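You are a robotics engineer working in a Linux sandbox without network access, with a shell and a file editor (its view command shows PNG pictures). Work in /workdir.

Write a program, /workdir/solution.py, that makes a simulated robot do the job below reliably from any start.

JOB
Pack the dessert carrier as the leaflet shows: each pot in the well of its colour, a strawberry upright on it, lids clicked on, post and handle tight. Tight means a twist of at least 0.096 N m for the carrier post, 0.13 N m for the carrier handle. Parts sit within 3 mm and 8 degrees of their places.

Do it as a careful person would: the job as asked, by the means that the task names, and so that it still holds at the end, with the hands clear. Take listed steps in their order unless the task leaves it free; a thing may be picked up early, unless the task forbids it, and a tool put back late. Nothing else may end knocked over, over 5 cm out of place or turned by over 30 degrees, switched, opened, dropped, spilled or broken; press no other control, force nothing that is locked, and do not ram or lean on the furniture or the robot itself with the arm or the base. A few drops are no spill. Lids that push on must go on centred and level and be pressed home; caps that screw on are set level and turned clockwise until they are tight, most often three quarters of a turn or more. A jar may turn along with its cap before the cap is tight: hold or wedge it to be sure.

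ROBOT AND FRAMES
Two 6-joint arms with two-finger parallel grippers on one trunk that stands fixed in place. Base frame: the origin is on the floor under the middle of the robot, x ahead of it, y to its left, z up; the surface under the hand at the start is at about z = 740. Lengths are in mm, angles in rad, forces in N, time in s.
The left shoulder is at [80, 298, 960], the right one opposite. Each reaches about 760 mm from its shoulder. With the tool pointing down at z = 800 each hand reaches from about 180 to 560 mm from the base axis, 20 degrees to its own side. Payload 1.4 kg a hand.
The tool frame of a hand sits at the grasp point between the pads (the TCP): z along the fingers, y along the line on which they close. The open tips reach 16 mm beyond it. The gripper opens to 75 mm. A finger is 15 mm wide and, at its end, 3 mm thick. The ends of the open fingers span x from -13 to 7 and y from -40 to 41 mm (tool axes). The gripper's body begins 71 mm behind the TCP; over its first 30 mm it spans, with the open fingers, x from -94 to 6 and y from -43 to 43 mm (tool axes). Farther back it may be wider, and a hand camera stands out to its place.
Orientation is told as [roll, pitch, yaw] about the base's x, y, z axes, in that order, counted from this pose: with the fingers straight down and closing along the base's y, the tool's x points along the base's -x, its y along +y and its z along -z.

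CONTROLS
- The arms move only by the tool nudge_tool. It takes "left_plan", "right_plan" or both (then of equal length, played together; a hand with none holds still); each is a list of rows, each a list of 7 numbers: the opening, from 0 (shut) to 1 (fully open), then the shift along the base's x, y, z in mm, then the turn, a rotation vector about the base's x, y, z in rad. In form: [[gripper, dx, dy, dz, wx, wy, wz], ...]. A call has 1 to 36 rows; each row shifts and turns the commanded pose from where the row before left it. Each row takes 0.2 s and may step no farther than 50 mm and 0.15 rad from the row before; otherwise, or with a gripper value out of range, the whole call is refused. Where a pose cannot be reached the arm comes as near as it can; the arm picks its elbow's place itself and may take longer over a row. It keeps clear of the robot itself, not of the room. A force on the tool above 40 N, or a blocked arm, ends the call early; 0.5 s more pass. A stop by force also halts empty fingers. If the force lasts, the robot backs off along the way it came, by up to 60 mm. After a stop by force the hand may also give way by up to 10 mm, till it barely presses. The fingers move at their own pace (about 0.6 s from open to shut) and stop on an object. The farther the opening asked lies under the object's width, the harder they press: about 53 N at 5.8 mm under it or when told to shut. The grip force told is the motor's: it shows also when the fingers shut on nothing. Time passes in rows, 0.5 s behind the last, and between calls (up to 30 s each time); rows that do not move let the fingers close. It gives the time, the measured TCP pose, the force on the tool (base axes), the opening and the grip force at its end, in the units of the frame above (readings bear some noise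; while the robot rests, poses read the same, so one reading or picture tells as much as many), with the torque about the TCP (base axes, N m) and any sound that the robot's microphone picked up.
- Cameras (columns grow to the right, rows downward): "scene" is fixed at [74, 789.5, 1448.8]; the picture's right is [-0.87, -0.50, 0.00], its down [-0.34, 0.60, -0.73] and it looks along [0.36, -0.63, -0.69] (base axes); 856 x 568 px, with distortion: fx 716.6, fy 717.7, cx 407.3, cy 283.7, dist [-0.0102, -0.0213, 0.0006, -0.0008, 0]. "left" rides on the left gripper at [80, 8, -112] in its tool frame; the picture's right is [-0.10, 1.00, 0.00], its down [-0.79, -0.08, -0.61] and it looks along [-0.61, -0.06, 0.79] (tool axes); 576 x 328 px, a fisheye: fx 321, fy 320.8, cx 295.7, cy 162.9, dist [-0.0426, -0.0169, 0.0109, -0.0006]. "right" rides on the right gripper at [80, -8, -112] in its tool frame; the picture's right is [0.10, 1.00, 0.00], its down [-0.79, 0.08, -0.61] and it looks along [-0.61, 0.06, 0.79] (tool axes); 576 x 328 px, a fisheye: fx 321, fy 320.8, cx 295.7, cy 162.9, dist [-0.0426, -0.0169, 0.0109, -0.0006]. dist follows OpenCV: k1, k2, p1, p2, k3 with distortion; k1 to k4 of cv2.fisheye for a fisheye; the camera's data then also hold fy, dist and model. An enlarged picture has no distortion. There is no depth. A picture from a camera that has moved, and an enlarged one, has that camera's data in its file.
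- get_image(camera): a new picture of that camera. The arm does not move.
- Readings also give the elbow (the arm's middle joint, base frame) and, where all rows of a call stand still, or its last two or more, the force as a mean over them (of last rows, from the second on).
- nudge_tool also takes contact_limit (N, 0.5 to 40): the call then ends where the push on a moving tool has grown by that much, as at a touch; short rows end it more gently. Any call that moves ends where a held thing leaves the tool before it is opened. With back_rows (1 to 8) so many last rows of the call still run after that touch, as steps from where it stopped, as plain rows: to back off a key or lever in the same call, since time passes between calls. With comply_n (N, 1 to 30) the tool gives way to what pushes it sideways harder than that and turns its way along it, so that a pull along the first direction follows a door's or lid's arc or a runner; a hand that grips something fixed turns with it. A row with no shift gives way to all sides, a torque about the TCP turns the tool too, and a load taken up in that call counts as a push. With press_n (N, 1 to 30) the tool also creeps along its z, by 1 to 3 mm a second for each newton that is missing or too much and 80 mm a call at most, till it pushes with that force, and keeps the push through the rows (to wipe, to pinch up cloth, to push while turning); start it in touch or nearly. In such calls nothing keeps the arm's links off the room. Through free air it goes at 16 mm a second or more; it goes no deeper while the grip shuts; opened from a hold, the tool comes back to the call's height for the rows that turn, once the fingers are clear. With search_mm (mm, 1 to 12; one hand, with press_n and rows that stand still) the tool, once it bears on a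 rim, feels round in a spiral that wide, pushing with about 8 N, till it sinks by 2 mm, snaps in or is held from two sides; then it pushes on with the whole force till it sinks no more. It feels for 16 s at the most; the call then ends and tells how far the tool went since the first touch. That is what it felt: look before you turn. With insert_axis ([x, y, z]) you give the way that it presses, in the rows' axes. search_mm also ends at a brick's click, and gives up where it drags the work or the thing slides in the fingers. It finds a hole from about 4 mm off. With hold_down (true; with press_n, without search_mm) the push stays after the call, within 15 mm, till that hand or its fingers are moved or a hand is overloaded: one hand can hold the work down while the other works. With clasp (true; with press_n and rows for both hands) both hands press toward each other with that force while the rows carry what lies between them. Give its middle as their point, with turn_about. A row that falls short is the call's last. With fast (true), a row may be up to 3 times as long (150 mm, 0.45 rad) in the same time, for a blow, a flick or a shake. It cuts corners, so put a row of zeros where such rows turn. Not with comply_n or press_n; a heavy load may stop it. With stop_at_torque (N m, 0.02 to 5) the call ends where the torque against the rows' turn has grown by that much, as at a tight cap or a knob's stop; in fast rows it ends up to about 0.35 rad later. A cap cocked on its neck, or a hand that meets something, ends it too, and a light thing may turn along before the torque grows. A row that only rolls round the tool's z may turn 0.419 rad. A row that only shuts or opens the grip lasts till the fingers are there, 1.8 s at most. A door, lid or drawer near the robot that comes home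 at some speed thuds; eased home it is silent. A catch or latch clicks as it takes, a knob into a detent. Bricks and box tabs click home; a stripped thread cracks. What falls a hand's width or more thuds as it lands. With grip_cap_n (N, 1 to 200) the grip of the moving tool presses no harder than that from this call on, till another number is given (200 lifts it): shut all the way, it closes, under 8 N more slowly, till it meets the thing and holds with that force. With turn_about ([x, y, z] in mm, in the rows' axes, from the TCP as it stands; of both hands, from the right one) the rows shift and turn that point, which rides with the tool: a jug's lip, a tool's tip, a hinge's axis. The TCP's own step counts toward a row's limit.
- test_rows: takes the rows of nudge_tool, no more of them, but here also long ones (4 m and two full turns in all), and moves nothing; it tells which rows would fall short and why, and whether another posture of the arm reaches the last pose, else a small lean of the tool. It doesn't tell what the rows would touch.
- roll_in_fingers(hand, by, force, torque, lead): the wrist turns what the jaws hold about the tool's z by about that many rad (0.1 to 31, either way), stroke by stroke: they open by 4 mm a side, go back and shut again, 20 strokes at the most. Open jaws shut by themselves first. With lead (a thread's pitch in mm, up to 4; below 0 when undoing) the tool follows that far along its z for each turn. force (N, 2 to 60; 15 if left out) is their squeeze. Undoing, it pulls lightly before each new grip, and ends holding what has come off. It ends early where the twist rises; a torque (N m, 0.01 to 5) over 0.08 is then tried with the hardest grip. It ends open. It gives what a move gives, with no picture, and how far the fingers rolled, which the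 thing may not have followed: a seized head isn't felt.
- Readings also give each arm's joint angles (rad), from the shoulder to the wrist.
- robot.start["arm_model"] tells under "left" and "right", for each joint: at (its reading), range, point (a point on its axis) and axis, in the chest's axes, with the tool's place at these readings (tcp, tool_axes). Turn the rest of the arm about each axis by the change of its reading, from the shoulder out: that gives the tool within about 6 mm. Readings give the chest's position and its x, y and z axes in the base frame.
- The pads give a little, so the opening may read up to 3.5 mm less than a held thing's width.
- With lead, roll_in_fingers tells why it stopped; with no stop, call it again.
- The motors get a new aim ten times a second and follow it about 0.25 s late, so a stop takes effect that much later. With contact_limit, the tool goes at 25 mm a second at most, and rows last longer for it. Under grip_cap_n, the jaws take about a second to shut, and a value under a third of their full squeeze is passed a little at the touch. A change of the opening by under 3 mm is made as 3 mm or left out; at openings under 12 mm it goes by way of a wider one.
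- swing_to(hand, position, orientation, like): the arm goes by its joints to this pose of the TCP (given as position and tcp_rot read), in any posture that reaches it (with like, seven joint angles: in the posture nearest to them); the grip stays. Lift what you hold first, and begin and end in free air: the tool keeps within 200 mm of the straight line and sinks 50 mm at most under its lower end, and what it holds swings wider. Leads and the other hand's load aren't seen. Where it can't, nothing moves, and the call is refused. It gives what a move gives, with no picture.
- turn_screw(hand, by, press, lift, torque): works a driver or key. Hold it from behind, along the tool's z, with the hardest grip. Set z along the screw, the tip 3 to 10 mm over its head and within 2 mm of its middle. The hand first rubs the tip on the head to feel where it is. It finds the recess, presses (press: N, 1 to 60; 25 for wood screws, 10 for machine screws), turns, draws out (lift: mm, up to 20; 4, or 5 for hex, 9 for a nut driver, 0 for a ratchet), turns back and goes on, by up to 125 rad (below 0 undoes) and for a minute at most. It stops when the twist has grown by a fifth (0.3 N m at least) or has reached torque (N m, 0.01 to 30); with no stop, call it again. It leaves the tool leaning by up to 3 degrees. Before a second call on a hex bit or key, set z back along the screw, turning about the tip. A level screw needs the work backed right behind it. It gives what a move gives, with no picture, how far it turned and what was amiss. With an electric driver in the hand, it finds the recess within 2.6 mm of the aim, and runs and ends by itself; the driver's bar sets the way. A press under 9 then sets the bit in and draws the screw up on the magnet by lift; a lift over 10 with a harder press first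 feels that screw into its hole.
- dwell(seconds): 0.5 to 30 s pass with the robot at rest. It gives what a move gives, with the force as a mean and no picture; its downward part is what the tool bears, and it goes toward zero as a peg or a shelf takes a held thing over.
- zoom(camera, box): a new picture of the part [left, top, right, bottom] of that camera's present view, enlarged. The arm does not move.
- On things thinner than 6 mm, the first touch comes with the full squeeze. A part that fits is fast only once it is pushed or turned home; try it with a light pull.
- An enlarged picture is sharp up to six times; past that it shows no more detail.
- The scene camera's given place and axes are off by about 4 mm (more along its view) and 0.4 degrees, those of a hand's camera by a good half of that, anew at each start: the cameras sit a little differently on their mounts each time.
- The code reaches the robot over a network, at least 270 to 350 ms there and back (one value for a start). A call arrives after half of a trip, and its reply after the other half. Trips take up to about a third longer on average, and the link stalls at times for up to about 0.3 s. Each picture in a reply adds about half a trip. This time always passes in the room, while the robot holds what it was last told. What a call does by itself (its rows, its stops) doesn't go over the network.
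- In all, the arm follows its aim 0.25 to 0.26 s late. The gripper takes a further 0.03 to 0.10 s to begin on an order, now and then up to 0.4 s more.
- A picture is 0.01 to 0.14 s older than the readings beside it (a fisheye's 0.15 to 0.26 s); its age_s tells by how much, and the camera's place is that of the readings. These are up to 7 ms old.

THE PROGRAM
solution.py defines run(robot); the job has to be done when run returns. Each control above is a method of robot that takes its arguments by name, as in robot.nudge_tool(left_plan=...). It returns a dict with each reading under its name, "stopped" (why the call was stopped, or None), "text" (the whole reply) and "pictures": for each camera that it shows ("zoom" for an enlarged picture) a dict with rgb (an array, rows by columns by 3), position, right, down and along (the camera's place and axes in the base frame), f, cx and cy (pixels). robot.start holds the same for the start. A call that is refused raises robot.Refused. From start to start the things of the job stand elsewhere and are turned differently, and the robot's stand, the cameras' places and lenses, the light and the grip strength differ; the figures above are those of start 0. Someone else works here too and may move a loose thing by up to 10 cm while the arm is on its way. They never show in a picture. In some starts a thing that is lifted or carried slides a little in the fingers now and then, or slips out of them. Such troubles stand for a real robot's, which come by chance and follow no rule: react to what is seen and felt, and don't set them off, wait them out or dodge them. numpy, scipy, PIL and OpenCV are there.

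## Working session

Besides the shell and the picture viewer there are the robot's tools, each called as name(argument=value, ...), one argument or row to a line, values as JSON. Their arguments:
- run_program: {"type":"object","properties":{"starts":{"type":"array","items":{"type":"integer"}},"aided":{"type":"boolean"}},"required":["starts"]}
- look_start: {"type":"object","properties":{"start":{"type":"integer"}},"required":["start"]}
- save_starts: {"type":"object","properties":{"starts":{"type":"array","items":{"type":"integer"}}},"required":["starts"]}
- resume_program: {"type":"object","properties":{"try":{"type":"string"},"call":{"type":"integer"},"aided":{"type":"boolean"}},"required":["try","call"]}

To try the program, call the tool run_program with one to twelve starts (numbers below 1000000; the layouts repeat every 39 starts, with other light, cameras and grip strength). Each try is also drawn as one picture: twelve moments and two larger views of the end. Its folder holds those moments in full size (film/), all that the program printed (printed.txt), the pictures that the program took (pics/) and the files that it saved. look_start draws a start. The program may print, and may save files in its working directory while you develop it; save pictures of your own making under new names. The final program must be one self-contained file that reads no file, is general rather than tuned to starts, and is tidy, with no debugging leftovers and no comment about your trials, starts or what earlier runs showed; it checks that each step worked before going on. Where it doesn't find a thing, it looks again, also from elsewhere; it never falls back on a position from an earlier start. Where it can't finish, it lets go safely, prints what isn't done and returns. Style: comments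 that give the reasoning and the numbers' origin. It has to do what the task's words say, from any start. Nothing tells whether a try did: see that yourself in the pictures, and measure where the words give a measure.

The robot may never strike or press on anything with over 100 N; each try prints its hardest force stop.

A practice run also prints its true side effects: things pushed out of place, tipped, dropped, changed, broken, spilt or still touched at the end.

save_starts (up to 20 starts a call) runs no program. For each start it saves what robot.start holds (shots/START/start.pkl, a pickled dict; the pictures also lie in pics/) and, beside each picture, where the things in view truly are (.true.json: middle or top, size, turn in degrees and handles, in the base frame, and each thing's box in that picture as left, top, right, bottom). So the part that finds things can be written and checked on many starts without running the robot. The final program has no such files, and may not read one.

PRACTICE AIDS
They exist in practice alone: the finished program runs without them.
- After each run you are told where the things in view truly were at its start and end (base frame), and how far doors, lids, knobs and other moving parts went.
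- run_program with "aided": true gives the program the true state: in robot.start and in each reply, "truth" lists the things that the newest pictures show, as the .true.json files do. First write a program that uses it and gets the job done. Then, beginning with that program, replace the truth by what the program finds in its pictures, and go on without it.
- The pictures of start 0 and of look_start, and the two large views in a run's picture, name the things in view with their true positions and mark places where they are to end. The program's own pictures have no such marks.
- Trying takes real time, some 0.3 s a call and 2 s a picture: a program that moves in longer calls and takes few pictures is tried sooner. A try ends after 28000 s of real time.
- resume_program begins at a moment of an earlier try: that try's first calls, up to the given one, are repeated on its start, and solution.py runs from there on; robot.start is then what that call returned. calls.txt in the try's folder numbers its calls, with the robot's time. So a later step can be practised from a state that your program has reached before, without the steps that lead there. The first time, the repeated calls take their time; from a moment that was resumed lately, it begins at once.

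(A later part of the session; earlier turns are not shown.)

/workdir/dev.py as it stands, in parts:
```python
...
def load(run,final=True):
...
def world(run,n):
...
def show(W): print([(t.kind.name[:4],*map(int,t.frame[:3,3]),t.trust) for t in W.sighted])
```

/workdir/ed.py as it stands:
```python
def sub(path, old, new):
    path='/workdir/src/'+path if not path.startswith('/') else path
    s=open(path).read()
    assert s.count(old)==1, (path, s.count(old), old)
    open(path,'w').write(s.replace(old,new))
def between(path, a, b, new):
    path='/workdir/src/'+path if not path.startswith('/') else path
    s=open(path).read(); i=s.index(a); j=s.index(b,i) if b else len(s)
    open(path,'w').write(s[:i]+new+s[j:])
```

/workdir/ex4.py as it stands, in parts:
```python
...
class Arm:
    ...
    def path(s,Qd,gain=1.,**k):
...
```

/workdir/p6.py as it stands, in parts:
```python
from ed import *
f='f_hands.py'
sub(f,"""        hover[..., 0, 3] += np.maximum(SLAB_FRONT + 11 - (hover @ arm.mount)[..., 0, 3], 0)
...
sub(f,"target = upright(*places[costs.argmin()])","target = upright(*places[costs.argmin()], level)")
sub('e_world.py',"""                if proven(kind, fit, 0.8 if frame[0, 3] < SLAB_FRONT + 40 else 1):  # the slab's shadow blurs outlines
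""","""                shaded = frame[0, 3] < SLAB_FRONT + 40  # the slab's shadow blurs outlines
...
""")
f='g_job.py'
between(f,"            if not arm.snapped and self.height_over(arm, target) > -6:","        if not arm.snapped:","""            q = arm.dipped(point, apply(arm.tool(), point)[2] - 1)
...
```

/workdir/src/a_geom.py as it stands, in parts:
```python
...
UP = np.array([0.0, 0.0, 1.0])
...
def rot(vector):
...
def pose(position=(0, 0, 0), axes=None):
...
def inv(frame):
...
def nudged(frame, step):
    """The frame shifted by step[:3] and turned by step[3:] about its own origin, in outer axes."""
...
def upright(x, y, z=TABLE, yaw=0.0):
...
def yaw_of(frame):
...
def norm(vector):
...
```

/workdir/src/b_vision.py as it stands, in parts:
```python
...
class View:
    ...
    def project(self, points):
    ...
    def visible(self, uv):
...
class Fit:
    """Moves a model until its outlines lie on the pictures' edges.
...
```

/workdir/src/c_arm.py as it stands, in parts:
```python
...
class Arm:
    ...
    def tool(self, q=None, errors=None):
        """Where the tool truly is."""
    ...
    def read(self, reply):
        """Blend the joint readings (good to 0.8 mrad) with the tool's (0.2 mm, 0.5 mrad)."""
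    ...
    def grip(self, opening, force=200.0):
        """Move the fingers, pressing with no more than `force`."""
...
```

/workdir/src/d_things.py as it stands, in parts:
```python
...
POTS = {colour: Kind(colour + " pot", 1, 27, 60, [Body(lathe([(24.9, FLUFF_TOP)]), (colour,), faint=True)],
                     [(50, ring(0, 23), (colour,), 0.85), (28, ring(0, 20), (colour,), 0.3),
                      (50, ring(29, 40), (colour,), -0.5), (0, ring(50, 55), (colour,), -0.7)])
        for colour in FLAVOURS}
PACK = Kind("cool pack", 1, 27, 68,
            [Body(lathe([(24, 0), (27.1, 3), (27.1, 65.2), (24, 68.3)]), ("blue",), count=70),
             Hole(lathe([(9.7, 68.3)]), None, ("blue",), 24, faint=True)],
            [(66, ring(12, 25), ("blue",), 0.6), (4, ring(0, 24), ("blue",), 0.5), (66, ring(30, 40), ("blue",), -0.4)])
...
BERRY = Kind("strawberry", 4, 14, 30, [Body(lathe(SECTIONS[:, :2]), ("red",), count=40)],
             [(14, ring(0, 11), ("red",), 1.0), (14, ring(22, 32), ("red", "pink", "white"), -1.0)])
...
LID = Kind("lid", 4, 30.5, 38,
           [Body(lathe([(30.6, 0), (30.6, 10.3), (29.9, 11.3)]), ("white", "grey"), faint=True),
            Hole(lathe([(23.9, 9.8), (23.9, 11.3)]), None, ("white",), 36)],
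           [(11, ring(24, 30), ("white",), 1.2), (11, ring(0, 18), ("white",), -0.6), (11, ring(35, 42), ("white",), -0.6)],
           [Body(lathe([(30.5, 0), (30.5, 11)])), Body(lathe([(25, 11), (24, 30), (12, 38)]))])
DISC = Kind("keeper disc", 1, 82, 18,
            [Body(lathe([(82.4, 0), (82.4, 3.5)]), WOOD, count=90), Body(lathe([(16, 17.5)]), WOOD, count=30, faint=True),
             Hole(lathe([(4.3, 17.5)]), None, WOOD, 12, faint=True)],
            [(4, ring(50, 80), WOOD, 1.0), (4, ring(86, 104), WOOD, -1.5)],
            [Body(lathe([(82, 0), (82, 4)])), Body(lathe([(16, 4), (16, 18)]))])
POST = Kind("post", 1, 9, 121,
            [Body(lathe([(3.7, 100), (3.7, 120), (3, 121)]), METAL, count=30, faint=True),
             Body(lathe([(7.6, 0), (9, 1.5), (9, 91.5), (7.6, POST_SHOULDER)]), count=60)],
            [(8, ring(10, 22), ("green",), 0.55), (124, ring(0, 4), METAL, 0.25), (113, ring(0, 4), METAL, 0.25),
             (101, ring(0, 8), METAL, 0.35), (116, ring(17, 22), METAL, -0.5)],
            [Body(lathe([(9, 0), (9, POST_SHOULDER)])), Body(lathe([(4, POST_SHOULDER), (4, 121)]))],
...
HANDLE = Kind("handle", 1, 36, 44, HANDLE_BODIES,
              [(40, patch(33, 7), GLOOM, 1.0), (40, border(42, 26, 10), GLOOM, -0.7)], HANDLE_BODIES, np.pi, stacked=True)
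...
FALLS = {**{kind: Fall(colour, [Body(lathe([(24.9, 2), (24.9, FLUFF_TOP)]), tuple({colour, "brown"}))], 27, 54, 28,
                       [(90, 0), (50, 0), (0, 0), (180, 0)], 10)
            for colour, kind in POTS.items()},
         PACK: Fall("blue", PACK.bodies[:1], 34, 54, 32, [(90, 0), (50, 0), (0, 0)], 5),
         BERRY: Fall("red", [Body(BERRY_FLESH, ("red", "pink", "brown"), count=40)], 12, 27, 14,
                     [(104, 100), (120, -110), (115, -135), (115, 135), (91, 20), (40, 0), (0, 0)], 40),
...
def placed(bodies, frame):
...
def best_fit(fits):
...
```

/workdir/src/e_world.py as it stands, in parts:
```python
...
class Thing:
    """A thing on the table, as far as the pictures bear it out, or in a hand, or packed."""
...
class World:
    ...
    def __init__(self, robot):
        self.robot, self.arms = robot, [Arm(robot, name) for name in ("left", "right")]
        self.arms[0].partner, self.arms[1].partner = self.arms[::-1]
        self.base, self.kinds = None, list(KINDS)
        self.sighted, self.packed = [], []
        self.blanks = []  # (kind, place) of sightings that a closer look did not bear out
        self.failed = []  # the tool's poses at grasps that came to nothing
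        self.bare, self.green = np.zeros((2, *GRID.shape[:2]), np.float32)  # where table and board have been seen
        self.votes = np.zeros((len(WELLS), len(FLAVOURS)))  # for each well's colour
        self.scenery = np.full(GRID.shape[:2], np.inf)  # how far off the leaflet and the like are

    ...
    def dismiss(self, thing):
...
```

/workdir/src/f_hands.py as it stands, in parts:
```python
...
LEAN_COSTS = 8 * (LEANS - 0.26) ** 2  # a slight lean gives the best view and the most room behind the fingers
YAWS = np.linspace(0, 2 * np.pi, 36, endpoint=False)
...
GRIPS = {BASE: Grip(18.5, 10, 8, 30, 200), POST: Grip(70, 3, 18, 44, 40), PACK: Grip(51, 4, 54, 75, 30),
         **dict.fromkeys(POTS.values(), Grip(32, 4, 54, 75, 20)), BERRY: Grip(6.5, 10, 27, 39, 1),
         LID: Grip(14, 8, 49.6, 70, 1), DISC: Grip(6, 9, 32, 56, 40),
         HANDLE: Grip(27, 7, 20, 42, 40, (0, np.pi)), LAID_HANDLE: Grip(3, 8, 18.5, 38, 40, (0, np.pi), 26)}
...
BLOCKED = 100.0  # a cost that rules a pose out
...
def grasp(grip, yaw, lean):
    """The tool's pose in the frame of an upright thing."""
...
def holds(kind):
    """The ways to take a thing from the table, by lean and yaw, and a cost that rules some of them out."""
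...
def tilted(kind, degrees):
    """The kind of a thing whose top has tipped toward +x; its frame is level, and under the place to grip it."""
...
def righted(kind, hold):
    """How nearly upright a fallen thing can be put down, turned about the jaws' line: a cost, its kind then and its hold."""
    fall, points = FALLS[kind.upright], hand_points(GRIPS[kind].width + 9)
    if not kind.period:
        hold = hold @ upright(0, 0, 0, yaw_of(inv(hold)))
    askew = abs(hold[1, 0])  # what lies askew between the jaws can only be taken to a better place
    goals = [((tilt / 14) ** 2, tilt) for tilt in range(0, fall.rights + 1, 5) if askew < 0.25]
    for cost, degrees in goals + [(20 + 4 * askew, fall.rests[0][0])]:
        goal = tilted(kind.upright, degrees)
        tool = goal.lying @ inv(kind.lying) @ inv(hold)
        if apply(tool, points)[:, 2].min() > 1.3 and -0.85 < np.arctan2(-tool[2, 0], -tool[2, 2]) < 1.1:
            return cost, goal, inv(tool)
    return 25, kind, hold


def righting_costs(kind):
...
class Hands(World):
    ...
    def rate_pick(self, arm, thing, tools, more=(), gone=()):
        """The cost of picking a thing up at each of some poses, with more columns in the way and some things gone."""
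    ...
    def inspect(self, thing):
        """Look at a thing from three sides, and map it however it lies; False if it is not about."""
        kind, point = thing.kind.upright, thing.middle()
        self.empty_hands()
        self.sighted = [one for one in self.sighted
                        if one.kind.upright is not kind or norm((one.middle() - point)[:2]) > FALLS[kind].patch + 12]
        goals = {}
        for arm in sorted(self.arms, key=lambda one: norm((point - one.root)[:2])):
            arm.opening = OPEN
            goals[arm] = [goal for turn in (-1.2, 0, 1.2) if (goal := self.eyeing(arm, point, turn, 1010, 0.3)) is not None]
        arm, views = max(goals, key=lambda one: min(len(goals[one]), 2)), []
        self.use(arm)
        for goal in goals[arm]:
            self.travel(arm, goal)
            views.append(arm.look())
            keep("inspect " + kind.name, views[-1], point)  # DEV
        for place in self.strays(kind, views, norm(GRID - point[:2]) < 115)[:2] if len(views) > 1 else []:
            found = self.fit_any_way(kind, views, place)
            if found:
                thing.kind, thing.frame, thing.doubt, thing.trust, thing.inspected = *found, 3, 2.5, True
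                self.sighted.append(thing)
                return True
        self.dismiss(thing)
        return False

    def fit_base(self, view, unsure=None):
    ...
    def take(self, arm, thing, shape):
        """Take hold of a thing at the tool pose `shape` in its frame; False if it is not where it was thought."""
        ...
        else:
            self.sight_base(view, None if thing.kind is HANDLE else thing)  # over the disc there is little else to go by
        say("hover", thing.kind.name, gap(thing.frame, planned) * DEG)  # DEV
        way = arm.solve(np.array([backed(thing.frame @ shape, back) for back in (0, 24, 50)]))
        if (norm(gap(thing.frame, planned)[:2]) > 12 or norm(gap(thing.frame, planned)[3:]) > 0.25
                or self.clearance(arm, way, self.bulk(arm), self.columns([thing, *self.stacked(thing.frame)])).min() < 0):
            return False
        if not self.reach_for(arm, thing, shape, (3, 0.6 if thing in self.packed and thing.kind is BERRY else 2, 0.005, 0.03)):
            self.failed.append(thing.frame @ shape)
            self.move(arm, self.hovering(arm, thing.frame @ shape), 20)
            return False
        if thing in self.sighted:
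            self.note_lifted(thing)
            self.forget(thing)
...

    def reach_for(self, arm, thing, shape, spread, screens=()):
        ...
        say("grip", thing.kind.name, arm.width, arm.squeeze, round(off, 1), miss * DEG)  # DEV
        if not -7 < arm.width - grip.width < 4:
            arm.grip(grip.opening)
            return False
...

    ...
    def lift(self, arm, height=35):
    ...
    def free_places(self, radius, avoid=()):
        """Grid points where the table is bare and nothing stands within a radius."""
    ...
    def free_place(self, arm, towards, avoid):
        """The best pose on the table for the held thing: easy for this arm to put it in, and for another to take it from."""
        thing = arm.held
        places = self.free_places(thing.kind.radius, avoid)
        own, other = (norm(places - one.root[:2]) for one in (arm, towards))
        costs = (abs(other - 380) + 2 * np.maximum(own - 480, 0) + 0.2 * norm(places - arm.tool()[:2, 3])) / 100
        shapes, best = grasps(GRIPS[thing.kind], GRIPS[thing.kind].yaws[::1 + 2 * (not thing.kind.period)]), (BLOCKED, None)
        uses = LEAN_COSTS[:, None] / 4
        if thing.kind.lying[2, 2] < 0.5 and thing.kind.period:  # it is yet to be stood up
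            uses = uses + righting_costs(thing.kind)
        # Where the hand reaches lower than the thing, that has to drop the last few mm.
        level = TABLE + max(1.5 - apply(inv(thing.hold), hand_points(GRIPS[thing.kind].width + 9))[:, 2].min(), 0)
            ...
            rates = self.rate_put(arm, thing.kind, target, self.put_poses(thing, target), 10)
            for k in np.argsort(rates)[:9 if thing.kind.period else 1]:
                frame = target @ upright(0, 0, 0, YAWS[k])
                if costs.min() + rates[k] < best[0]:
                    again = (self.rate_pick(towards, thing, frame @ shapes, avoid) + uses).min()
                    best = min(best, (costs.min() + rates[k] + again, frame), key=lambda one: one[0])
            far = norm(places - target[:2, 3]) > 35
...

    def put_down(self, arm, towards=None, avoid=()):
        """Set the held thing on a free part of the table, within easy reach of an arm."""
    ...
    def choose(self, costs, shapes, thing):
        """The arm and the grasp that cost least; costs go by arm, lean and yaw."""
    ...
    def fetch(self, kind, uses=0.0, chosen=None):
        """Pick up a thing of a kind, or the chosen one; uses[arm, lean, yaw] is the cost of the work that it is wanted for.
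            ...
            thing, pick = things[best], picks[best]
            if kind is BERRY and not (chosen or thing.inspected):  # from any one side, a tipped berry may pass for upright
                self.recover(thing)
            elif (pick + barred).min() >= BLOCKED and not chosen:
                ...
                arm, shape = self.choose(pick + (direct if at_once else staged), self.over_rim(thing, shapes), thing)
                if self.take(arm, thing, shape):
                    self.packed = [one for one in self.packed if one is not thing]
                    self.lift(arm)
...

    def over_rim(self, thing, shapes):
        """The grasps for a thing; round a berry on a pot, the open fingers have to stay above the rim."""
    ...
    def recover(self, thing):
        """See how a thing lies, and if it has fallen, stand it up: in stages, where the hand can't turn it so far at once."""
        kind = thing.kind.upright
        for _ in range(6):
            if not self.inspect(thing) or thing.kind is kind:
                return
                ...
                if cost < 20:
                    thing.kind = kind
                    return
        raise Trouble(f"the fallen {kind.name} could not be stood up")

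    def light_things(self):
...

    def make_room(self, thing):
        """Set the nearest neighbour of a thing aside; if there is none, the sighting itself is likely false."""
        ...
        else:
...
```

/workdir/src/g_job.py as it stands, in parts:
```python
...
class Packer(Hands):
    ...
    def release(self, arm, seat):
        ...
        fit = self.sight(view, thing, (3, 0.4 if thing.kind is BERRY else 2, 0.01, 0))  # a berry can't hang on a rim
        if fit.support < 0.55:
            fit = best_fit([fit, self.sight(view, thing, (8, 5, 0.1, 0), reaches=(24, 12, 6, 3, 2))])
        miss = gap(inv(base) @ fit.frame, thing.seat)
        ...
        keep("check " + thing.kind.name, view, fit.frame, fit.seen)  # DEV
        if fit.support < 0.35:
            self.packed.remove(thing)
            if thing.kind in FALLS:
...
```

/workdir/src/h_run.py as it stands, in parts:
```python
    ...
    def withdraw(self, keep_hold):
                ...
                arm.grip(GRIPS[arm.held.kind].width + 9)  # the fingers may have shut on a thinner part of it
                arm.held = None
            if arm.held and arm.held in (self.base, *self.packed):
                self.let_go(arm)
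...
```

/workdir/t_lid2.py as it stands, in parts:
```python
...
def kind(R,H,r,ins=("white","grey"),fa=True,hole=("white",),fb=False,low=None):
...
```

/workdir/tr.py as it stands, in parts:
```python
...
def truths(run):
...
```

```bash
cd /workdir && cp -r src src_bak48 && cat > e1.py <<'EOF'
exec(open('ed.py').read())
sub('f_hands.py', '''    if not kind.period:
        hold = hold @ upright(0, 0, 0, yaw_of(inv(hold)))
''', '''    if not kind.period:
        hold = hold @ upright(0, 0, 0, yaw_of(inv(hold)))
    elif kind.upright is PACK and abs(kind.lying[2, 2]) < 0.15:  # either of its ends may come up
        hold = hold @ upright(0, 0, 0, np.pi * round(yaw_of(inv(hold)) / np.pi))
''')
sub('f_hands.py', '''        uses = LEAN_COSTS[:, None] / 4
        if thing.kind.lying[2, 2] < 0.5 and thing.kind.period:  # it is yet to be stood up
            uses = uses + righting_costs(thing.kind)
''', '''        uses, takers = LEAN_COSTS[:, None] / 4, [towards]
        fallen = thing.kind.lying[2, 2] < 0.5 and thing.kind.period
        if fallen:  # it is yet to be stood up, by either arm, and that works from few sides only
            uses, takers = uses + righting_costs(thing.kind), self.arms
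''')
sub('f_hands.py', '''            for k in np.argsort(rates)[:9 if thing.kind.period else 1]:
''', '''            for k in range(0, len(YAWS), 2) if fallen else np.argsort(rates)[:9 if thing.kind.period else 1]:
''')
sub('f_hands.py', '''                    again = (self.rate_pick(towards, thing, frame @ shapes, avoid) + uses).min()
''', '''                    again = min((self.rate_pick(taker, thing, frame @ shapes, avoid) + uses).min() for taker in takers)
''')
EOF
python3 e1.py && cat > t_g7.py <<'EOF'
exec(open('dev.py').read())
import time
W=world('048_start319',[int(p.split('_')[-1][:-4]) for p in sorted(glob.glob('runs/048_start319/ck_*'),key=os.path.getmtime)][-1]); W.arms[0].partner,W.arms[1].partner=W.arms[::-1]
show(W)
W.sighted=[t for t in W.sighted if t.kind.upright is not PACK]
for K in (PACK,POTS['pink'],LID,BERRY):
  k=tilted(K,FALLS[K].rests[0][0]); rc=righting_costs(k); print(K.name,rc.min(0))
  t=Thing(k,upright(443,307),3)
  for arm in W.arms:
    for yaw in (0,np.pi):
      t.hold=inv(grasp(GRIPS[k],yaw,0.26)); arm.held=t
      t0=time.time()
      try: f=W.free_place(arm,arm,())
      except Trouble as e: print(e); arm.held=None; continue
      arm.held=None
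      c=min((W.rate_pick(a,t,f@holds(k)[0])+rc).min() for a in W.arms)
      print('  ',arm.name,round(yaw,1),f[:2,3].round(),round(yaw_of(f),1),round(c,1),round(time.time()-t0,1),'s')
EOF
timeout 550 python3 t_g7.py 2>&1 | cut -c1-220
```

```text
[('yell', 560, 239, 740, 2.5), ('pink', 377, 231, 740, 2.5), ('purp', 528, 373, 739, 2.5), ('stra', 333, 534, 740, 2.5), ('stra', 579, 153, 740, 2.5), ('stra', 222, 370, 739, 2.5), ('brow', 421, 467, 740, 2.5), ('lid', 3
cool pack [0. 0.]
   left 0 [440. 308.] 1.4 0.8 0.6 s
   left 3.1 [440. 308.] -1.7 0.8 0.5 s
   right 0 [ 380. -504.] -1.4 0.5 0.5 s
   right 3.1 [ 380. -504.] 1.7 0.5 0.5 s
pink pot [0.51 0.  ]
   left 0 [440. 308.] -1.4 20.3 0.3 s
   left 3.1 [440. 308.] -1.7 0.8 0.3 s
   right 0 [ 380. -504.] 0.7 0.7 0.3 s
   right 3.1 [ 380. -504.] 1.7 0.5 0.3 s
lid [6.25 1.15]
   left 0 [440. 308.] -1.7 4.1 2.2 s
   left 3.1 [292. 600.] -2.8 2.2 1.6 s
   right 0 [ 416. -504.] 1.4 2.9 2.4 s
   right 3.1 [ 312. -560.] 2.8 2.2 1.2 s
strawberry [ 4.59 22.   23.46 24.   23.46 22.    0.51 22.   23.46 24.   23.46 22.  ]
   left 0 [308. 588.] 2.8 2.9 10.3 s
   left 3.1 [308. 588.] -2.8 2.3 8.6 s
   right 0 [ 424. -488.] 1.4 3.1 8.8 s
   right 3.1 [ 340. -556.] 3.1 2.3 4.3 s
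```

```bash
cd /workdir && cat > e2.py <<'EOF'
exec(open('ed.py').read())
sub('f_hands.py', '''        thing = arm.held
        places = self.free_places(thing.kind.radius, avoid)
''', '''        thing = arm.held
        fallen = bool(thing.kind.lying[2, 2] < 0.5 and thing.kind.period)
        places = self.free_places(thing.kind.radius - 8 * fallen, avoid)  # only the corners of a lying thing reach so far
''')
sub('f_hands.py', '''        fallen = thing.kind.lying[2, 2] < 0.5 and thing.kind.period
        if fallen:''', '''        if fallen:''')
between('f_hands.py', '''        kind = thing.kind.upright
        for _ in range(6):
            if not self.inspect(thing)''', '''            if self.take(arm, thing, shape):
                self.lift(arm, 50)''', '''        kind, stages = thing.kind.upright, 0
        for _ in range(8):
            if not self.inspect(thing) or thing.kind is kind:
                return
            shapes = self.over_rim(thing, holds(thing.kind)[0])
            picks = np.array([self.rate_pick(arm, thing, thing.frame @ shapes) for arm in self.arms])
            costs = picks + LEAN_COSTS[:, None] / 4 + righting_costs(thing.kind)
            if picks.min() >= BLOCKED or (stages > 1 and costs.min() > 20 and self.neighbour(thing)):
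                self.make_room(thing)
                stages = 1
                continue
            arm, shape = self.choose(costs, shapes, thing)
''')
sub('f_hands.py', '''                    thing.kind = kind
                    return
        raise''', '''                    thing.kind = kind
                    return
                stages += 1
        raise''')
between('f_hands.py', '''    def make_room(self, thing):''', '''            self.dismiss(thing)
        else:
            self.put_down(self.fetch(other''', '''    def neighbour(self, thing):
        """The nearest light thing of another kind, if it is near enough to be in the hand's way."""
        apart = {one: norm((one.frame - thing.frame)[:2, 3]) for one in self.light_things() if one.kind is not thing.kind}
        return min((one for one in apart if apart[one] < 150), key=apart.get, default=None)

    def make_room(self, thing):
        """Set the nearest neighbour of a thing aside; if there is none, the sighting itself is likely false."""
        other = self.neighbour(thing)
        if other is None:
''')
sub('f_hands.py', '''            if kind is BERRY and not (chosen or thing.inspected):  # from any one side, a tipped berry may pass for upright
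''', '''            if kind in self.unsteady and not (chosen or thing.inspected):
''')
sub('e_world.py', '''        self.failed = []  # the tool's poses at grasps that came to nothing
''', '''        self.failed = []  # the tool's poses at grasps that came to nothing
        self.unsteady = {BERRY}  # kinds that may have tipped, and from any one side would still pass for upright
''')
sub('h_run.py', '''                arm.held = None
            if arm.held and arm.held in''', '''                self.unsteady |= {arm.held.kind.upright} & {PACK, *POTS.values()}
                arm.held = None
            if arm.held and arm.held in''')
sub('f_hands.py', '''        if not -7 < arm.width - grip.width < 4:
''', '''        if not -7 < arm.width - grip.width < (2 if thing.kind in POTS.values() else 4):  # a pot is longer than it is wide
''')
sub('f_hands.py', '''            self.failed.append(thing.frame @ shape)
''', '''            self.failed.append(thing.frame @ shape)
            self.unsteady |= {thing.kind} & {PACK, *POTS.values()}
            thing.inspected = False
''')
sub('g_job.py', '''        if fit.support < 0.35:
            self.packed.remove''', '''        if fit.support < 0.5:
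            self.packed.remove''')
sub('g_job.py', '''        if fit.support < 0.55:
            fit = best_fit([fit''', '''        if fit.support < 0.6:
            fit = best_fit([fit''')
EOF
cat ed.py; python3 e2.py && sed -n '/def recover/,$p' src/f_hands.py && timeout 550 python3 t_g7.py 2>&1 | cut -c1-120 | sed -n 2,11p; cat t_d5.py
```

```text
def sub(path, old, new):
    path='/workdir/src/'+path if not path.startswith('/') else path
    s=open(path).read()
    assert s.count(old)==1, (path, s.count(old), old)
    open(path,'w').write(s.replace(old,new))
def between(path, a, b, new):
    path='/workdir/src/'+path if not path.startswith('/') else path
    s=open(path).read(); i=s.index(a); j=s.index(b,i) if b else len(s)
    open(path,'w').write(s[:i]+new+s[j:])
    def recover(self, thing):
        """See how a thing lies, and if it has fallen, stand it up: in stages, where the hand can't turn it so far at once."""
        kind, stages = thing.kind.upright, 0
        for _ in range(8):
            if not self.inspect(thing) or thing.kind is kind:
                return
            shapes = self.over_rim(thing, holds(thing.kind)[0])
            picks = np.array([self.rate_pick(arm, thing, thing.frame @ shapes) for arm in self.arms])
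            costs = picks + LEAN_COSTS[:, None] / 4 + righting_costs(thing.kind)
            if picks.min() >= BLOCKED or (stages > 1 and costs.min() > 20 and self.neighbour(thing)):
                self.make_room(thing)
                stages = 1
                continue
            arm, shape = self.choose(costs, shapes, thing)
            if self.take(arm, thing, shape):
                self.lift(arm, 50)
                self.sight_held(arm.look())
                cost, thing.kind, thing.hold = righted(thing.kind, thing.hold)
                say("righted", cost, thing.kind.lying[:3, 2])  # DEV
                self.put_down(arm)
                if cost < 20:
                    thing.kind = kind
                    return
                stages += 1
        raise Trouble(f"the fallen {kind.name} could not be stood up")

    def light_things(self):
        return self.loose(PACK, *POTS.values(), BERRY, LID)

    def neighbour(self, thing):
        """The nearest light thing of another kind, if it is near enough to be in the hand's way."""
        apart = {one: norm((one.frame - thing.frame)[:2, 3]) for one in self.light_things() if one.kind is not thing.kind}
        return min((one for one in apart if apart[one] < 150), key=apart.get, default=None)

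    def make_room(self, thing):
        """Set the nearest neighbour of a thing aside; if there is none, the sighting itself is likely false."""
        other = self.neighbour(thing)
        if other is None:
            self.dismiss(thing)
        else:
            self.put_down(self.fetch(other.kind, chosen=other), avoid=[column(Body(lathe([(130, 0)], thing.frame[:3, 3])))])
cool pack [0. 0.]
   left 0 [440. 308.] 1.4 0.8 0.4 s
   left 3.1 [440. 308.] -1.7 0.8 0.5 s
   right 0 [ 380. -504.] -1.4 0.5 0.5 s
   right 3.1 [ 380. -504.] 1.7 0.5 0.5 s
pink pot [0.51 0.  ]
   left 0 [440. 308.] -1.4 20.3 0.5 s
   left 3.1 [440. 308.] -1.7 0.8 0.5 s
   right 0 [ 380. -504.] 0.7 0.7 0.5 s
   right 3.1 [ 380. -504.] 1.7 0.5 0.5 s
from tr import *
import re,sys,glob
from scipy.spatial.transform import Rotation as R
np.set_printoptions(linewidth=200,suppress=True,precision=1,sign=' ',floatmode='fixed')
def vec(l,k=0): return np.array(re.findall(r'\[([^\]]*)\]',l)[k].split(),float)
S=[]
for run in sorted(glob.glob(f'runs/{sys.argv[1]}_*')):
    run=run[5:]; T,L=truths(run); T=dict(T); lines=open(f'runs/{run}/dev.txt').read().split('\n'); n=0; cen=None
    for l in lines:
        w=l.split()
        if len(w)>1 and w[1]=='centre': cen=l; n+=1
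        if len(w)>2 and w[1:3]==['grip','strawberry']: sq=w[4]; n=0
        if len(w)>2 and w[1]=='CHECK' and w[2]=='strawberry':
            i=int(w[0]); c=int(cen.split()[0]); h=[k[:-5] for k in L[i-1][1] if k.endswith('_plan')][0]; r=L[i-2][2]
            ax=R.from_euler('xyz',r[h+'_tcp_rot']).as_matrix()@np.diag([-1,1,-1]); x=ax[:2,0]/np.linalg.norm(ax[:2,0]); M=np.array([x,[x[1],-x[0]]]); tcp=np.array(r[h+'_position'])
            def off(i):
                B=[o for o in T.get(i,[]) if 'small' in o['name'] and o['centre'][2]>812]; P=[o for o in T.get(i,[]) if 'pot' in o['name'] and o['centre'][2]>780]
                if not B or not P: return np.full(4,np.nan)
                b=min(B,key=lambda o:np.linalg.norm(o['centre']-tcp)); p=min(P,key=lambda o:np.linalg.norm(np.array(o['centre'])-b['centre'])); d=np.array(b['centre'])-p['centre']
                return np.r_[M@d[:2],d[2]-37,b['tilt']]
            a,b,e=off(c),off(i-2),off(i)
            S.append(np.r_[a,b,e,M@vec(cen)[:2],M@vec(l)[:2]])
            if len(sys.argv)>2: print(run[9:].ljust(3),i,h[0],'n',n,'lean %.2f'%np.arcsin(-ax[2,0]),'sq',sq,'cen',M@vec(cen)[:2],'z%.1f'%vec(cen,1)[2],'true',a,'open',b[:2],'end',e[:2],'chk',M@vec(l)[:2],'BAD'*int(np.linalg.norm(e[:2])>2.4))
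S=np.array(S); print(len(S),'mean',np.nanmean(S,0),'\nsd',np.nanstd(S,0)); print('cen err',np.nanmean(S[:,12:14]-S[:,:2],0),np.nanstd(S[:,12:14]-S[:,:2],0),'chk err',np.nanmean(S[:,14:]-S[:,8:10],0),np.nanstd(S[:,14:]-S[:,8:10],0),'move',np.nanmean(S[:,8:10]-S[:,:2],0),np.nanstd(S[:,8:10]-S[:,:2],0))
```

```bash
cd /workdir && cat > e3.py <<'EOF'
exec(open('ed.py').read())
sub('f_hands.py', '''            if kind in self.unsteady and not (chosen or thing.inspected):
''', '''            # From any one side a tipped berry may pass for upright, and so may a pot that has been dropped or knocked.
            if (kind is BERRY or kind in self.upset & {PACK, *POTS.values()}) and not (chosen or thing.inspected):
                self.upset.discard(kind)
''')
sub('e_world.py', '''        self.unsteady = {BERRY}  # kinds that may have tipped, and from any one side would still pass for upright
''', '''        self.upset = set()  # kinds of which one has slipped out of the fingers, or has been missed by them
''')
sub('h_run.py', '''                self.unsteady |= {arm.held.kind.upright} & {PACK, *POTS.values()}
''', '''                self.upset.add(arm.held.kind.upright)
''')
sub('f_hands.py', '''            self.unsteady |= {thing.kind} & {PACK, *POTS.values()}
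''', '''            self.upset.add(thing.kind)
''')
EOF
python3 e3.py; cat dev.py; cat tr.py | head -20; sed -n '/^class Fit/,$p' src/b_vision.py
```

```text
import glob,pickle,time,json,os,sys
exec(''.join(open(f).read() for f in sorted(glob.glob('/workdir/src/*.py'))))
np.set_printoptions(linewidth=200,suppress=True,precision=2)
COL=dict(table=(170,140,110),white=(255,255,255),black=(0,0,0),grey=(110,110,110),yellow=(0,255,255),pink=(200,150,255),purple=(200,0,160),brown=(20,60,120),red=(0,0,255),blue=(255,60,0),wood=(90,170,210),green=(80,200,80),floor=(0,120,255))
def classimg(v): return sum(v.classes[k][...,None]*np.array(c) /255 for k,c in COL.items()).astype(np.uint8)
def big(v,z=2): return cv2.resize(v.picture['rgb'][...,::-1].copy(),None,fx=z,fy=z,interpolation=cv2.INTER_CUBIC)
def dots(im,uv,z,col,r=12):
    for a in uv:
        if np.isfinite(a).all() and abs(a).max()<5000: cv2.circle(im,tuple(int(t) for t in((a+.5)*z-.5)*16),r,col,-1,cv2.LINE_AA,4)
def draw(f,z=2,k=0,im=None):
    v,fr=f.place(f.x)[k][:2]; im=big(v,z) if im is None else im
    for i,P,uv,n,c in f.seen:
        if i==k: dots(im,uv,z,(0,0,255),14); dots(im,v.pixels(apply(fr,P)),z,(0,255,0))
    return im
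def sheet(ims,cols,path='/workdir/v/a.png'):
    h=max(i.shape[0] for i in ims); w=max(i.shape[1] for i in ims); ims=[np.pad(i,((0,h-i.shape[0]),(0,w-i.shape[1]),(0,0))) for i in ims]
    ims+=[ims[0]*0]*(-len(ims)%cols); cv2.imwrite(path,np.vstack([np.hstack(ims[i:i+cols]) for i in range(0,len(ims),cols)]))
class Still:
    class Refused(Exception): pass
    def __init__(s,st): s.start=st
    def get_image(s,camera): return s.start
def start(s): return pickle.load(open(f'/workdir/shots/{s}/start.pkl','rb'))
DEG=np.array([1,1,1,57.3,57.3,57.3])
def unp(p):
    f=open(p,'rb'); K=[]
    while True:
        try: K.append(pickle.load(f))
        except Exception: return K[0] if K and isinstance(K[0],list) else K
def load(run,final=True):
    K=unp(f'/workdir/runs/{run}/keep.pkl'); st=pickle.load(open(f'/workdir/runs/{run}/log.pkl','rb'))[0][2]
    tr=[k for k in K if k[0]=='truth']; arms={h:Arm(Still(st),h) for h in('left','right')}; V=[]
    for k in K:
        if k[0]=='truth': continue
        tag,h,p,q,w,M,e,tab=k[:8]; a=arms[h]; a.mount=M; a.errors=tr[0][3][h=='right'] if tr else e
        v=View(p,a.tool(q)@M); v.arm,v.q,v.opening,v.tag,v.tab,v.more=a,q,w,tag,tab,k[8:]; a.mask(v); V.append(v)
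    return V,(tr[0] if tr else None)
def crop(v,P,r=70,z=3,im=None):
    u=v.project(np.array(P)).astype(int); im=big(v,z) if im is None else im; im=np.pad(im,((r*z*2,)*2,(r*z*2,)*2,(0,0))); u=u.clip(0,[575,327])
    return im[(u[1]+r)*z:(u[1]+3*r)*z,(u[0]+r)*z:(u[0]+3*r)*z]
def tagxy(v): return eval(v.tag[v.tag.index('['):])

def history(run,name):
    L=pickle.load(open(f'/workdir/runs/{run}/log.pkl','rb')); a=Arm(Still(L[0][2]),name); C=a.forward(a.q); H=[]
    for i,(n,k,r) in enumerate(L):
        if n=='swing_to' and k['hand']==name: C=pose(k['position'],Rotation.from_euler('xyz',k['orientation']).as_matrix()@DOWN_AXES)
        if n=='nudge_tool' and name+'_plan' in k:
            rows=[]
            for row in k[name+'_plan']: C=nudged(C,np.array(row[1:])); rows.append(a.backward(C))
            a.read(r); H.append((i,np.array(rows),a.q.copy(),a.width,a.force,a.torque))
    return a,H
def world(run,n):
    g=dict(globals()); L=pickle.load(open(f'/workdir/runs/{run}/log.pkl','rb'))
    KK=[BASE,POST,PACK,*POTS.values(),BERRY,LID,DISC,LAID_HANDLE,HANDLE]+[k for k in list(globals().values()) if isinstance(k,Kind)]
    class U(pickle.Unpickler):
        def persistent_load(s,p): return {'tilted':lambda:tilted(KK[p[1]],p[2]),'robot':lambda:Still(L[0][2]),'kind':lambda:KK[p[1]],'cls':lambda:globals()[p[1]],'none':lambda:None}[p[0]]()
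    return U(open(f'/workdir/runs/{run}/ck_{n}.pkl','rb')).load()
def say(*a): pass
def keep(*a): pass
def show(W): print([(t.kind.name[:4],*map(int,t.frame[:3,3]),t.trust) for t in W.sighted])
import pickle,numpy as np
def truths(run):
    L=pickle.load(open(f'/workdir/runs/{run}/log.pkl','rb'))
    return [(i,r['truth']) for i,(n,k,r) in enumerate(L) if r.get('truth')],L
if __name__=='__main__':
    import sys
    T,L=truths(sys.argv[1]); a,b=int(sys.argv[3]),int(sys.argv[4]); last={}
    for i,t in T:
        if a<=i<=b:
            for o in t:
                if sys.argv[2] in o['name']:
                    k=(o['name'],tuple(np.round(o['centre'])),o.get('tilt'))
                    if k not in last: last[k]=1; print(i,o['name'],o['centre'],o.get('yaw'),o.get('tilt'))
class Fit:
    """Moves a model until its outlines lie on the pictures' edges.

    place(x) lists (view, the thing's pose in the camera's frame, bodies, screens); screens are
    bodies in the thing's frame that hide what lies behind them. x stays near zero within `spread`.
    """

    def __init__(self, place, spread, reaches=(10, 5, 3, 2)):
        self.place, self.x, spread = place, np.zeros(len(spread)), np.array(spread, float)
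        self.support, self.count, self.score, self.cover = 0.0, 0, -np.inf, np.diag(spread ** 2)
        for reach in reaches:
            self.measure(reach)
            if sum(len(seen[1]) for seen in self.seen) < 6:
                return
            clear = np.concatenate([seen[4] for seen in self.seen])
            for scale in (reach / 2, reach / 4, max(0.5, reach / 6)):
                miss = self.misses(self.x)
                slopes = np.stack([(self.misses(self.x + 1e-3 * d) - miss) * 1e3 for d in np.diag(spread)], 1)
                # Neighbouring edge points err alike, so each counts as if it were good to 1.5 px only.
                weight = clear / (1 + (miss / scale) ** 2) ** 2 / 1.5 ** 2
                normal = slopes.T * weight @ slopes + np.eye(len(spread))
                self.x -= spread * np.linalg.solve(normal, slopes.T @ (weight * miss) + self.x / spread)
        self.cover = np.linalg.inv(normal) * np.outer(spread, spread)
        miss = self.misses(self.x)
        self.count = int((abs(miss) < 1.3).sum())
        self.support = self.count / max(self.expected, 1)
        # For weighing rival fits: close edges count for it, missing ones and a far stray from the start against it.
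        self.score = np.exp(-miss ** 2 / 2).sum() - 0.3 * self.expected - 0.3 * ((self.x / spread) ** 2).sum()

    def measure(self, reach):
        self.seen, self.expected = [], 0
        for index, (view, frame, bodies, screens) in enumerate(self.place(self.x)):
            eye = inv(frame)[:3, 3]
            for body in bodies:
                points, steps = body.outline(eye)
                if not len(points):
                    continue
                uv = view.pixels(apply(frame, points))
                along = view.pixels(apply(frame, points + 0.01 * steps / norm(steps)[:, None])) - uv
                normal = along[:, ::-1] * [1, -1] / np.maximum(norm(along), 1e-9)[:, None]
                keep = view.visible(uv)
                for screen in screens:
                    if screen is not body:
                        keep &= ~screen.covers(eye, points)
                self.expected += keep.sum()
                if keep.any():
                    points, uv, normal = points[keep], uv[keep], normal[keep]
                    found, clear = find_edges(view, uv, normal, body, reach)
                    good = clear > 0.25
                    self.seen.append((index, points[good], (uv + normal * found[:, None])[good], normal[good],
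                                      clear[good]))

    def misses(self, x):
        placed = self.place(x)
        return np.concatenate([((placed[i][0].pixels(apply(placed[i][1], points)) - uv) * normal).sum(1)
                               for i, points, uv, normal, _ in self.seen])
```

```bash
cd /workdir && cat > t_g8.py <<'EOF'
exec(open('dev.py').read())
from tr import truths
def joint(items,seat):
    # items: (view, base frame, screens in room)
    fits=[]
    for bodies in BERRY.looks:
        hid=[placed(s,inv(b@seat)) for v,b,s in items]
        f=Fit(lambda x:[(v,inv(v.frame)@b@nudged(seat,x),bodies,hid[k]) for k,(v,b,s) in enumerate(items)],[3,3,0.4,0.01,0.01,0.15],(8,4,2.5,2))
        fits.append(f)
    return best_fit(fits)
KN={k.name:k for k in [POST,PACK,*POTS.values(),BERRY,LID,DISC,HANDLE]}
out=[]
for run in sys.argv[1:]:
    run=run[5:]
    V,_=load(run); T,L=truths(run)
    chk=[int(l.split()[0]) for l in open(f'runs/{run}/dev.txt') if ' CHECK strawberry' in l]
    idx=[i for i,v in enumerate(V) if v.tag=='check strawberry']
    if len(idx)!=len(chk): print(run,len(idx),len(chk)); continue
    for n,i in zip(chk,idx):
        b0=V[i-1]; 
        if b0.tag!='base': continue
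        seat=b0.more[1][-1][1]; seat=pose(seat[:3,3])
        items=[]
        for v in [b0]+V[i+1:]:
            if v.tag=='check strawberry' and False: break
            if v.tag in('near strawberry',) and norm((v.more[0]-b0.more[0]@seat)[:2,3])<20: break
            if v.tag!='base': continue
            if any(k=='lid' for k,s in v.more[1]) or (v.more[2] and v.more[2][0]=='lid'): break
            # undo the change of arm errors since: keep frames consistent
            v.frame=v.tab if False else v.frame
            items.append(v)
        out.append((run,n,seat,items))
        print(run,n,len(items),[ (round(norm((v.frame-v.more[0]@seat)[:3,3])),round(np.degrees(np.arctan2(*(v.frame-v.more[0]@seat)[1::-1,3])))) for v in items])
EOF
grep -n "def keep" -A12 log_tail.py ex12.py 2>/dev/null | head -30; cat mk.sh; timeout 500 python3 t_g8.py runs/048_start330 runs/048_start337 | cut -c1-200
```

```text
log_tail.py:18:def keep(tag,v,*more): _pk.dump((f'{len(LOG.L)-1} '+tag,v.arm.name,v.picture,v.q,v.opening,v.arm.mount.copy(),v.arm.errors.copy(),v.arm.table,*more),LOG.k)
log_tail.py-19-_run=run
log_tail.py-20-def run(robot):
log_tail.py-21-    global say,KEEP,LOG
log_tail.py-22-    L=LOG=_Log(robot); say=L.say; KEEP=[]; t=_tm.time()
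log_tail.py-23-    if RESUME.endswith('.pkl'):
log_tail.py-24-        def init(s,r):
log_tail.py-25-            s.__dict__.update(restore(RESUME).__dict__)
log_tail.py-26-            s.failed=getattr(s,'failed',[])
log_tail.py-27-            for t in s.sighted+s.packed: t.inspected=False
log_tail.py-28-            s.arms[0].partner,s.arms[1].partner=s.arms[::-1]
log_tail.py-29-            for a in s.arms: a.motors=getattr(a,'motors',a.q); a.snapped=False; a.aimed=getattr(a,'aimed',a.forward(a.command))
log_tail.py-30-        Packer.__init__=init
#!/bin/sh
cat src/*.py "$@" log_tail.py > solution.py && python3 -m py_compile solution.py && wc -l solution.py
048_start330 0 5
048_start337 0 5
```

```bash
cd /workdir && cat > t_g8.py <<'EOF'
exec(open('dev.py').read())
from tr import truths
KN={k.name:k for k in [POST,PACK,*POTS.values(),BERRY,LID,DISC,HANDLE]}
def joint(items,seat):
    hid=[]
    for v in items:
        b=v.more[0]; S=[body for k,s in v.more[1] if norm(s[:2,3]-seat[:2,3])>20 for body in placed(KN[k].solids,b@s)]
        if v.more[2]: S+=placed(KN[v.more[2][0]].solids,v.arm.tool(v.q)@v.more[2][1])
        eye=v.frame[:3,3]; P=(b@seat)[:3,3]+15*UP; S2=[]
        for body in S:
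            m=body.points.mean(0); sh=(m-eye)@(P-eye)/norm(P-eye)**2
            if 0<sh<1 and norm(eye+sh*(P-eye)-m)<14+norm(body.points-m).max(): S2.append(body)
        hid.append(placed(S2,inv(b@seat)))
    return best_fit([Fit(lambda x:[(v,inv(v.frame)@v.more[0]@nudged(seat,x),bodies,hid[k]) for k,v in enumerate(items)],[3,3,0.4,0.01,0.01,0.15],(8,4,2.5,2)) for bodies in BERRY.looks])
R=[]
for run in sys.argv[2:]:
    run=run[5:]
    V,_=load(run); T,L=truths(run); T=dict(T)
    for v in V: v.n,v.tag=v.tag.split(' ',1); v.n=int(v.n)
    for i,c in enumerate(V):
        b0=V[i-1]
        if c.tag!='check strawberry' or b0.tag!='base': continue
        seat=pose(b0.more[1][-1][1][:3,3]); items=[b0]; at=(b0.more[0]@seat)[:3,3]
        for v in V[i+1:]:
            if v.tag=='near strawberry' and norm(v.more[0][:2,3]-at[:2])<20: break
            if v.tag!='base': continue
            if any(k=='lid' for k,s in v.more[1]): break
            if norm(v.frame[:3,3]-at)<260 and all(norm(v.frame[:3,3]-u.frame[:3,3])>40 for u in items) and v.visible(v.project(at+15*UP)): items.append(v)
        B=[o for o in T.get(c.n,[]) if 'small' in o['name'] and o['centre'][2]>812]; P=[o for o in T.get(c.n,[]) if 'pot' in o['name'] and o['centre'][2]>780]
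        if not B or not P: continue
        b=min(B,key=lambda o:norm(o['centre']-at)); p=min(P,key=lambda o:norm(np.array(o['centre'])-b['centre'])); tr_=(np.array(b['centre'])-p['centre'])[:2]
        if norm(tr_)>5: continue
        az=lambda v:np.arctan2(*(v.frame[:3,3]-at)[1::-1])
        def est(it): f=joint(it,seat); return (b0.more[0][:3,:3]@f.x[:3])[:2],f.count
        one,_=est([b0]); others=[v for v in items[1:] if abs(np.sin(az(v)-az(b0)))>0.6][:2]
        two,cnt=est([b0]+others[:1]) if others else (np.full(2,np.nan),0)
        al,cn=est(items[:6]) if len(items)>2 else (np.full(2,np.nan),0)
        M=rot(-az(b0)*UP)[:2,:2]
        print(run[9:],c.n,len(items),'true',M@tr_,'one',M@one,'two',M@two,cnt,'all',M@al,cn,flush=True); R.append([M@tr_,M@one,M@two,M@al])
pickle.dump(R,open(f'/tmp/g8_{sys.argv[1]}.pkl','wb'))
EOF
(timeout 560 python3 t_g8.py a runs/048_start{313,315,316,324} runs/039_start{281,283,288} > /tmp/g8a.txt 2>&1 &) ; timeout 560 python3 t_g8.py b runs/048_start{326,329,330,337} runs/039_start{292,293,294} > /tmp/g8b.txt 2>&1; sleep 5; cat /tmp/g8a.txt /tmp/g8b.txt | cut -c1-130; python3 -c "
import pickle,numpy as np
R=np.array(pickle.load(open('/tmp/g8_a.pkl','rb'))+pickle.load(open('/tmp/g8_b.pkl','rb')))
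for k in (1,2,3): d=R[:,k]-R[:,0]; print(k,np.isfinite(d[:,0]).sum(),np.nanmean(d,0),np.nanstd(d,0))
d=R[:,1]-R[:,3]; print(np.nanmean(d,0),np.nanstd(d,0))"
```

```text
Traceback (most recent call last):
  File "/workdir/t_g8.py", line 35, in <module>
    one,_=est([b0]); others=[v for v in items[1:] if abs(np.sin(az(v)-az(b0)))>0.6][:2]
          ~~~^^^^^^
  File "/workdir/t_g8.py", line 34, in est
    def est(it): f=joint(it,seat); return (b0.more[0][:3,:3]@f.x[:3])[:2],f.count
                   ~~~~~^^^^^^^^^
  File "/workdir/t_g8.py", line 14, in joint
    return best_fit([Fit(lambda x:[(v,inv(v.frame)@v.more[0]@nudged(seat,x),bodies,hid[k]) for k,v in enumerate(items)],[3,3,0.4,0
                     ~~~^^^^^^^^^^^^^^^^^^^^^^^^^^^^^^^^^^^^^^^^^^^^^^^^^^^^^^^^^^^^^^^^^^^^^^^^^^^^^^^^^^^^^^^^^^^^^^^^^^^^^^^^^^
  File "<string>", line 328, in __init__
  File "<string>", line 364, in measure
  File "<string>", line 292, in find_edges
  File "<string>", line 190, in share
  File "<string>", line 190, in <genexpr>
KeyError: 'red'
Traceback (most recent call last):
  File "/workdir/t_g8.py", line 35, in <module>
    one,_=est([b0]); others=[v for v in items[1:] if abs(np.sin(az(v)-az(b0)))>0.6][:2]
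          ~~~^^^^^^
  File "/workdir/t_g8.py", line 34, in est
    def est(it): f=joint(it,seat); return (b0.more[0][:3,:3]@f.x[:3])[:2],f.count
                   ~~~~~^^^^^^^^^
  File "/workdir/t_g8.py", line 14, in joint
    return best_fit([Fit(lambda x:[(v,inv(v.frame)@v.more[0]@nudged(seat,x),bodies,hid[k]) for k,v in enumerate(items)],[3,3,0.4,0
                     ~~~^^^^^^^^^^^^^^^^^^^^^^^^^^^^^^^^^^^^^^^^^^^^^^^^^^^^^^^^^^^^^^^^^^^^^^^^^^^^^^^^^^^^^^^^^^^^^^^^^^^^^^^^^^
  File "<string>", line 328, in __init__
  File "<string>", line 364, in measure
  File "<string>", line 292, in find_edges
  File "<string>", line 190, in share
  File "<string>", line 190, in <genexpr>
KeyError: 'red'
Traceback (most recent call last):
  File "<string>", line 3, in <module>
    R=np.array(pickle.load(open('/tmp/g8_a.pkl','rb'))+pickle.load(open('/tmp/g8_b.pkl','rb')))
                           ~~~~^^^^^^^^^^^^^^^^^^^^^^
FileNotFoundError: [Errno 2] No such file or directory: '/tmp/g8_a.pkl'
```

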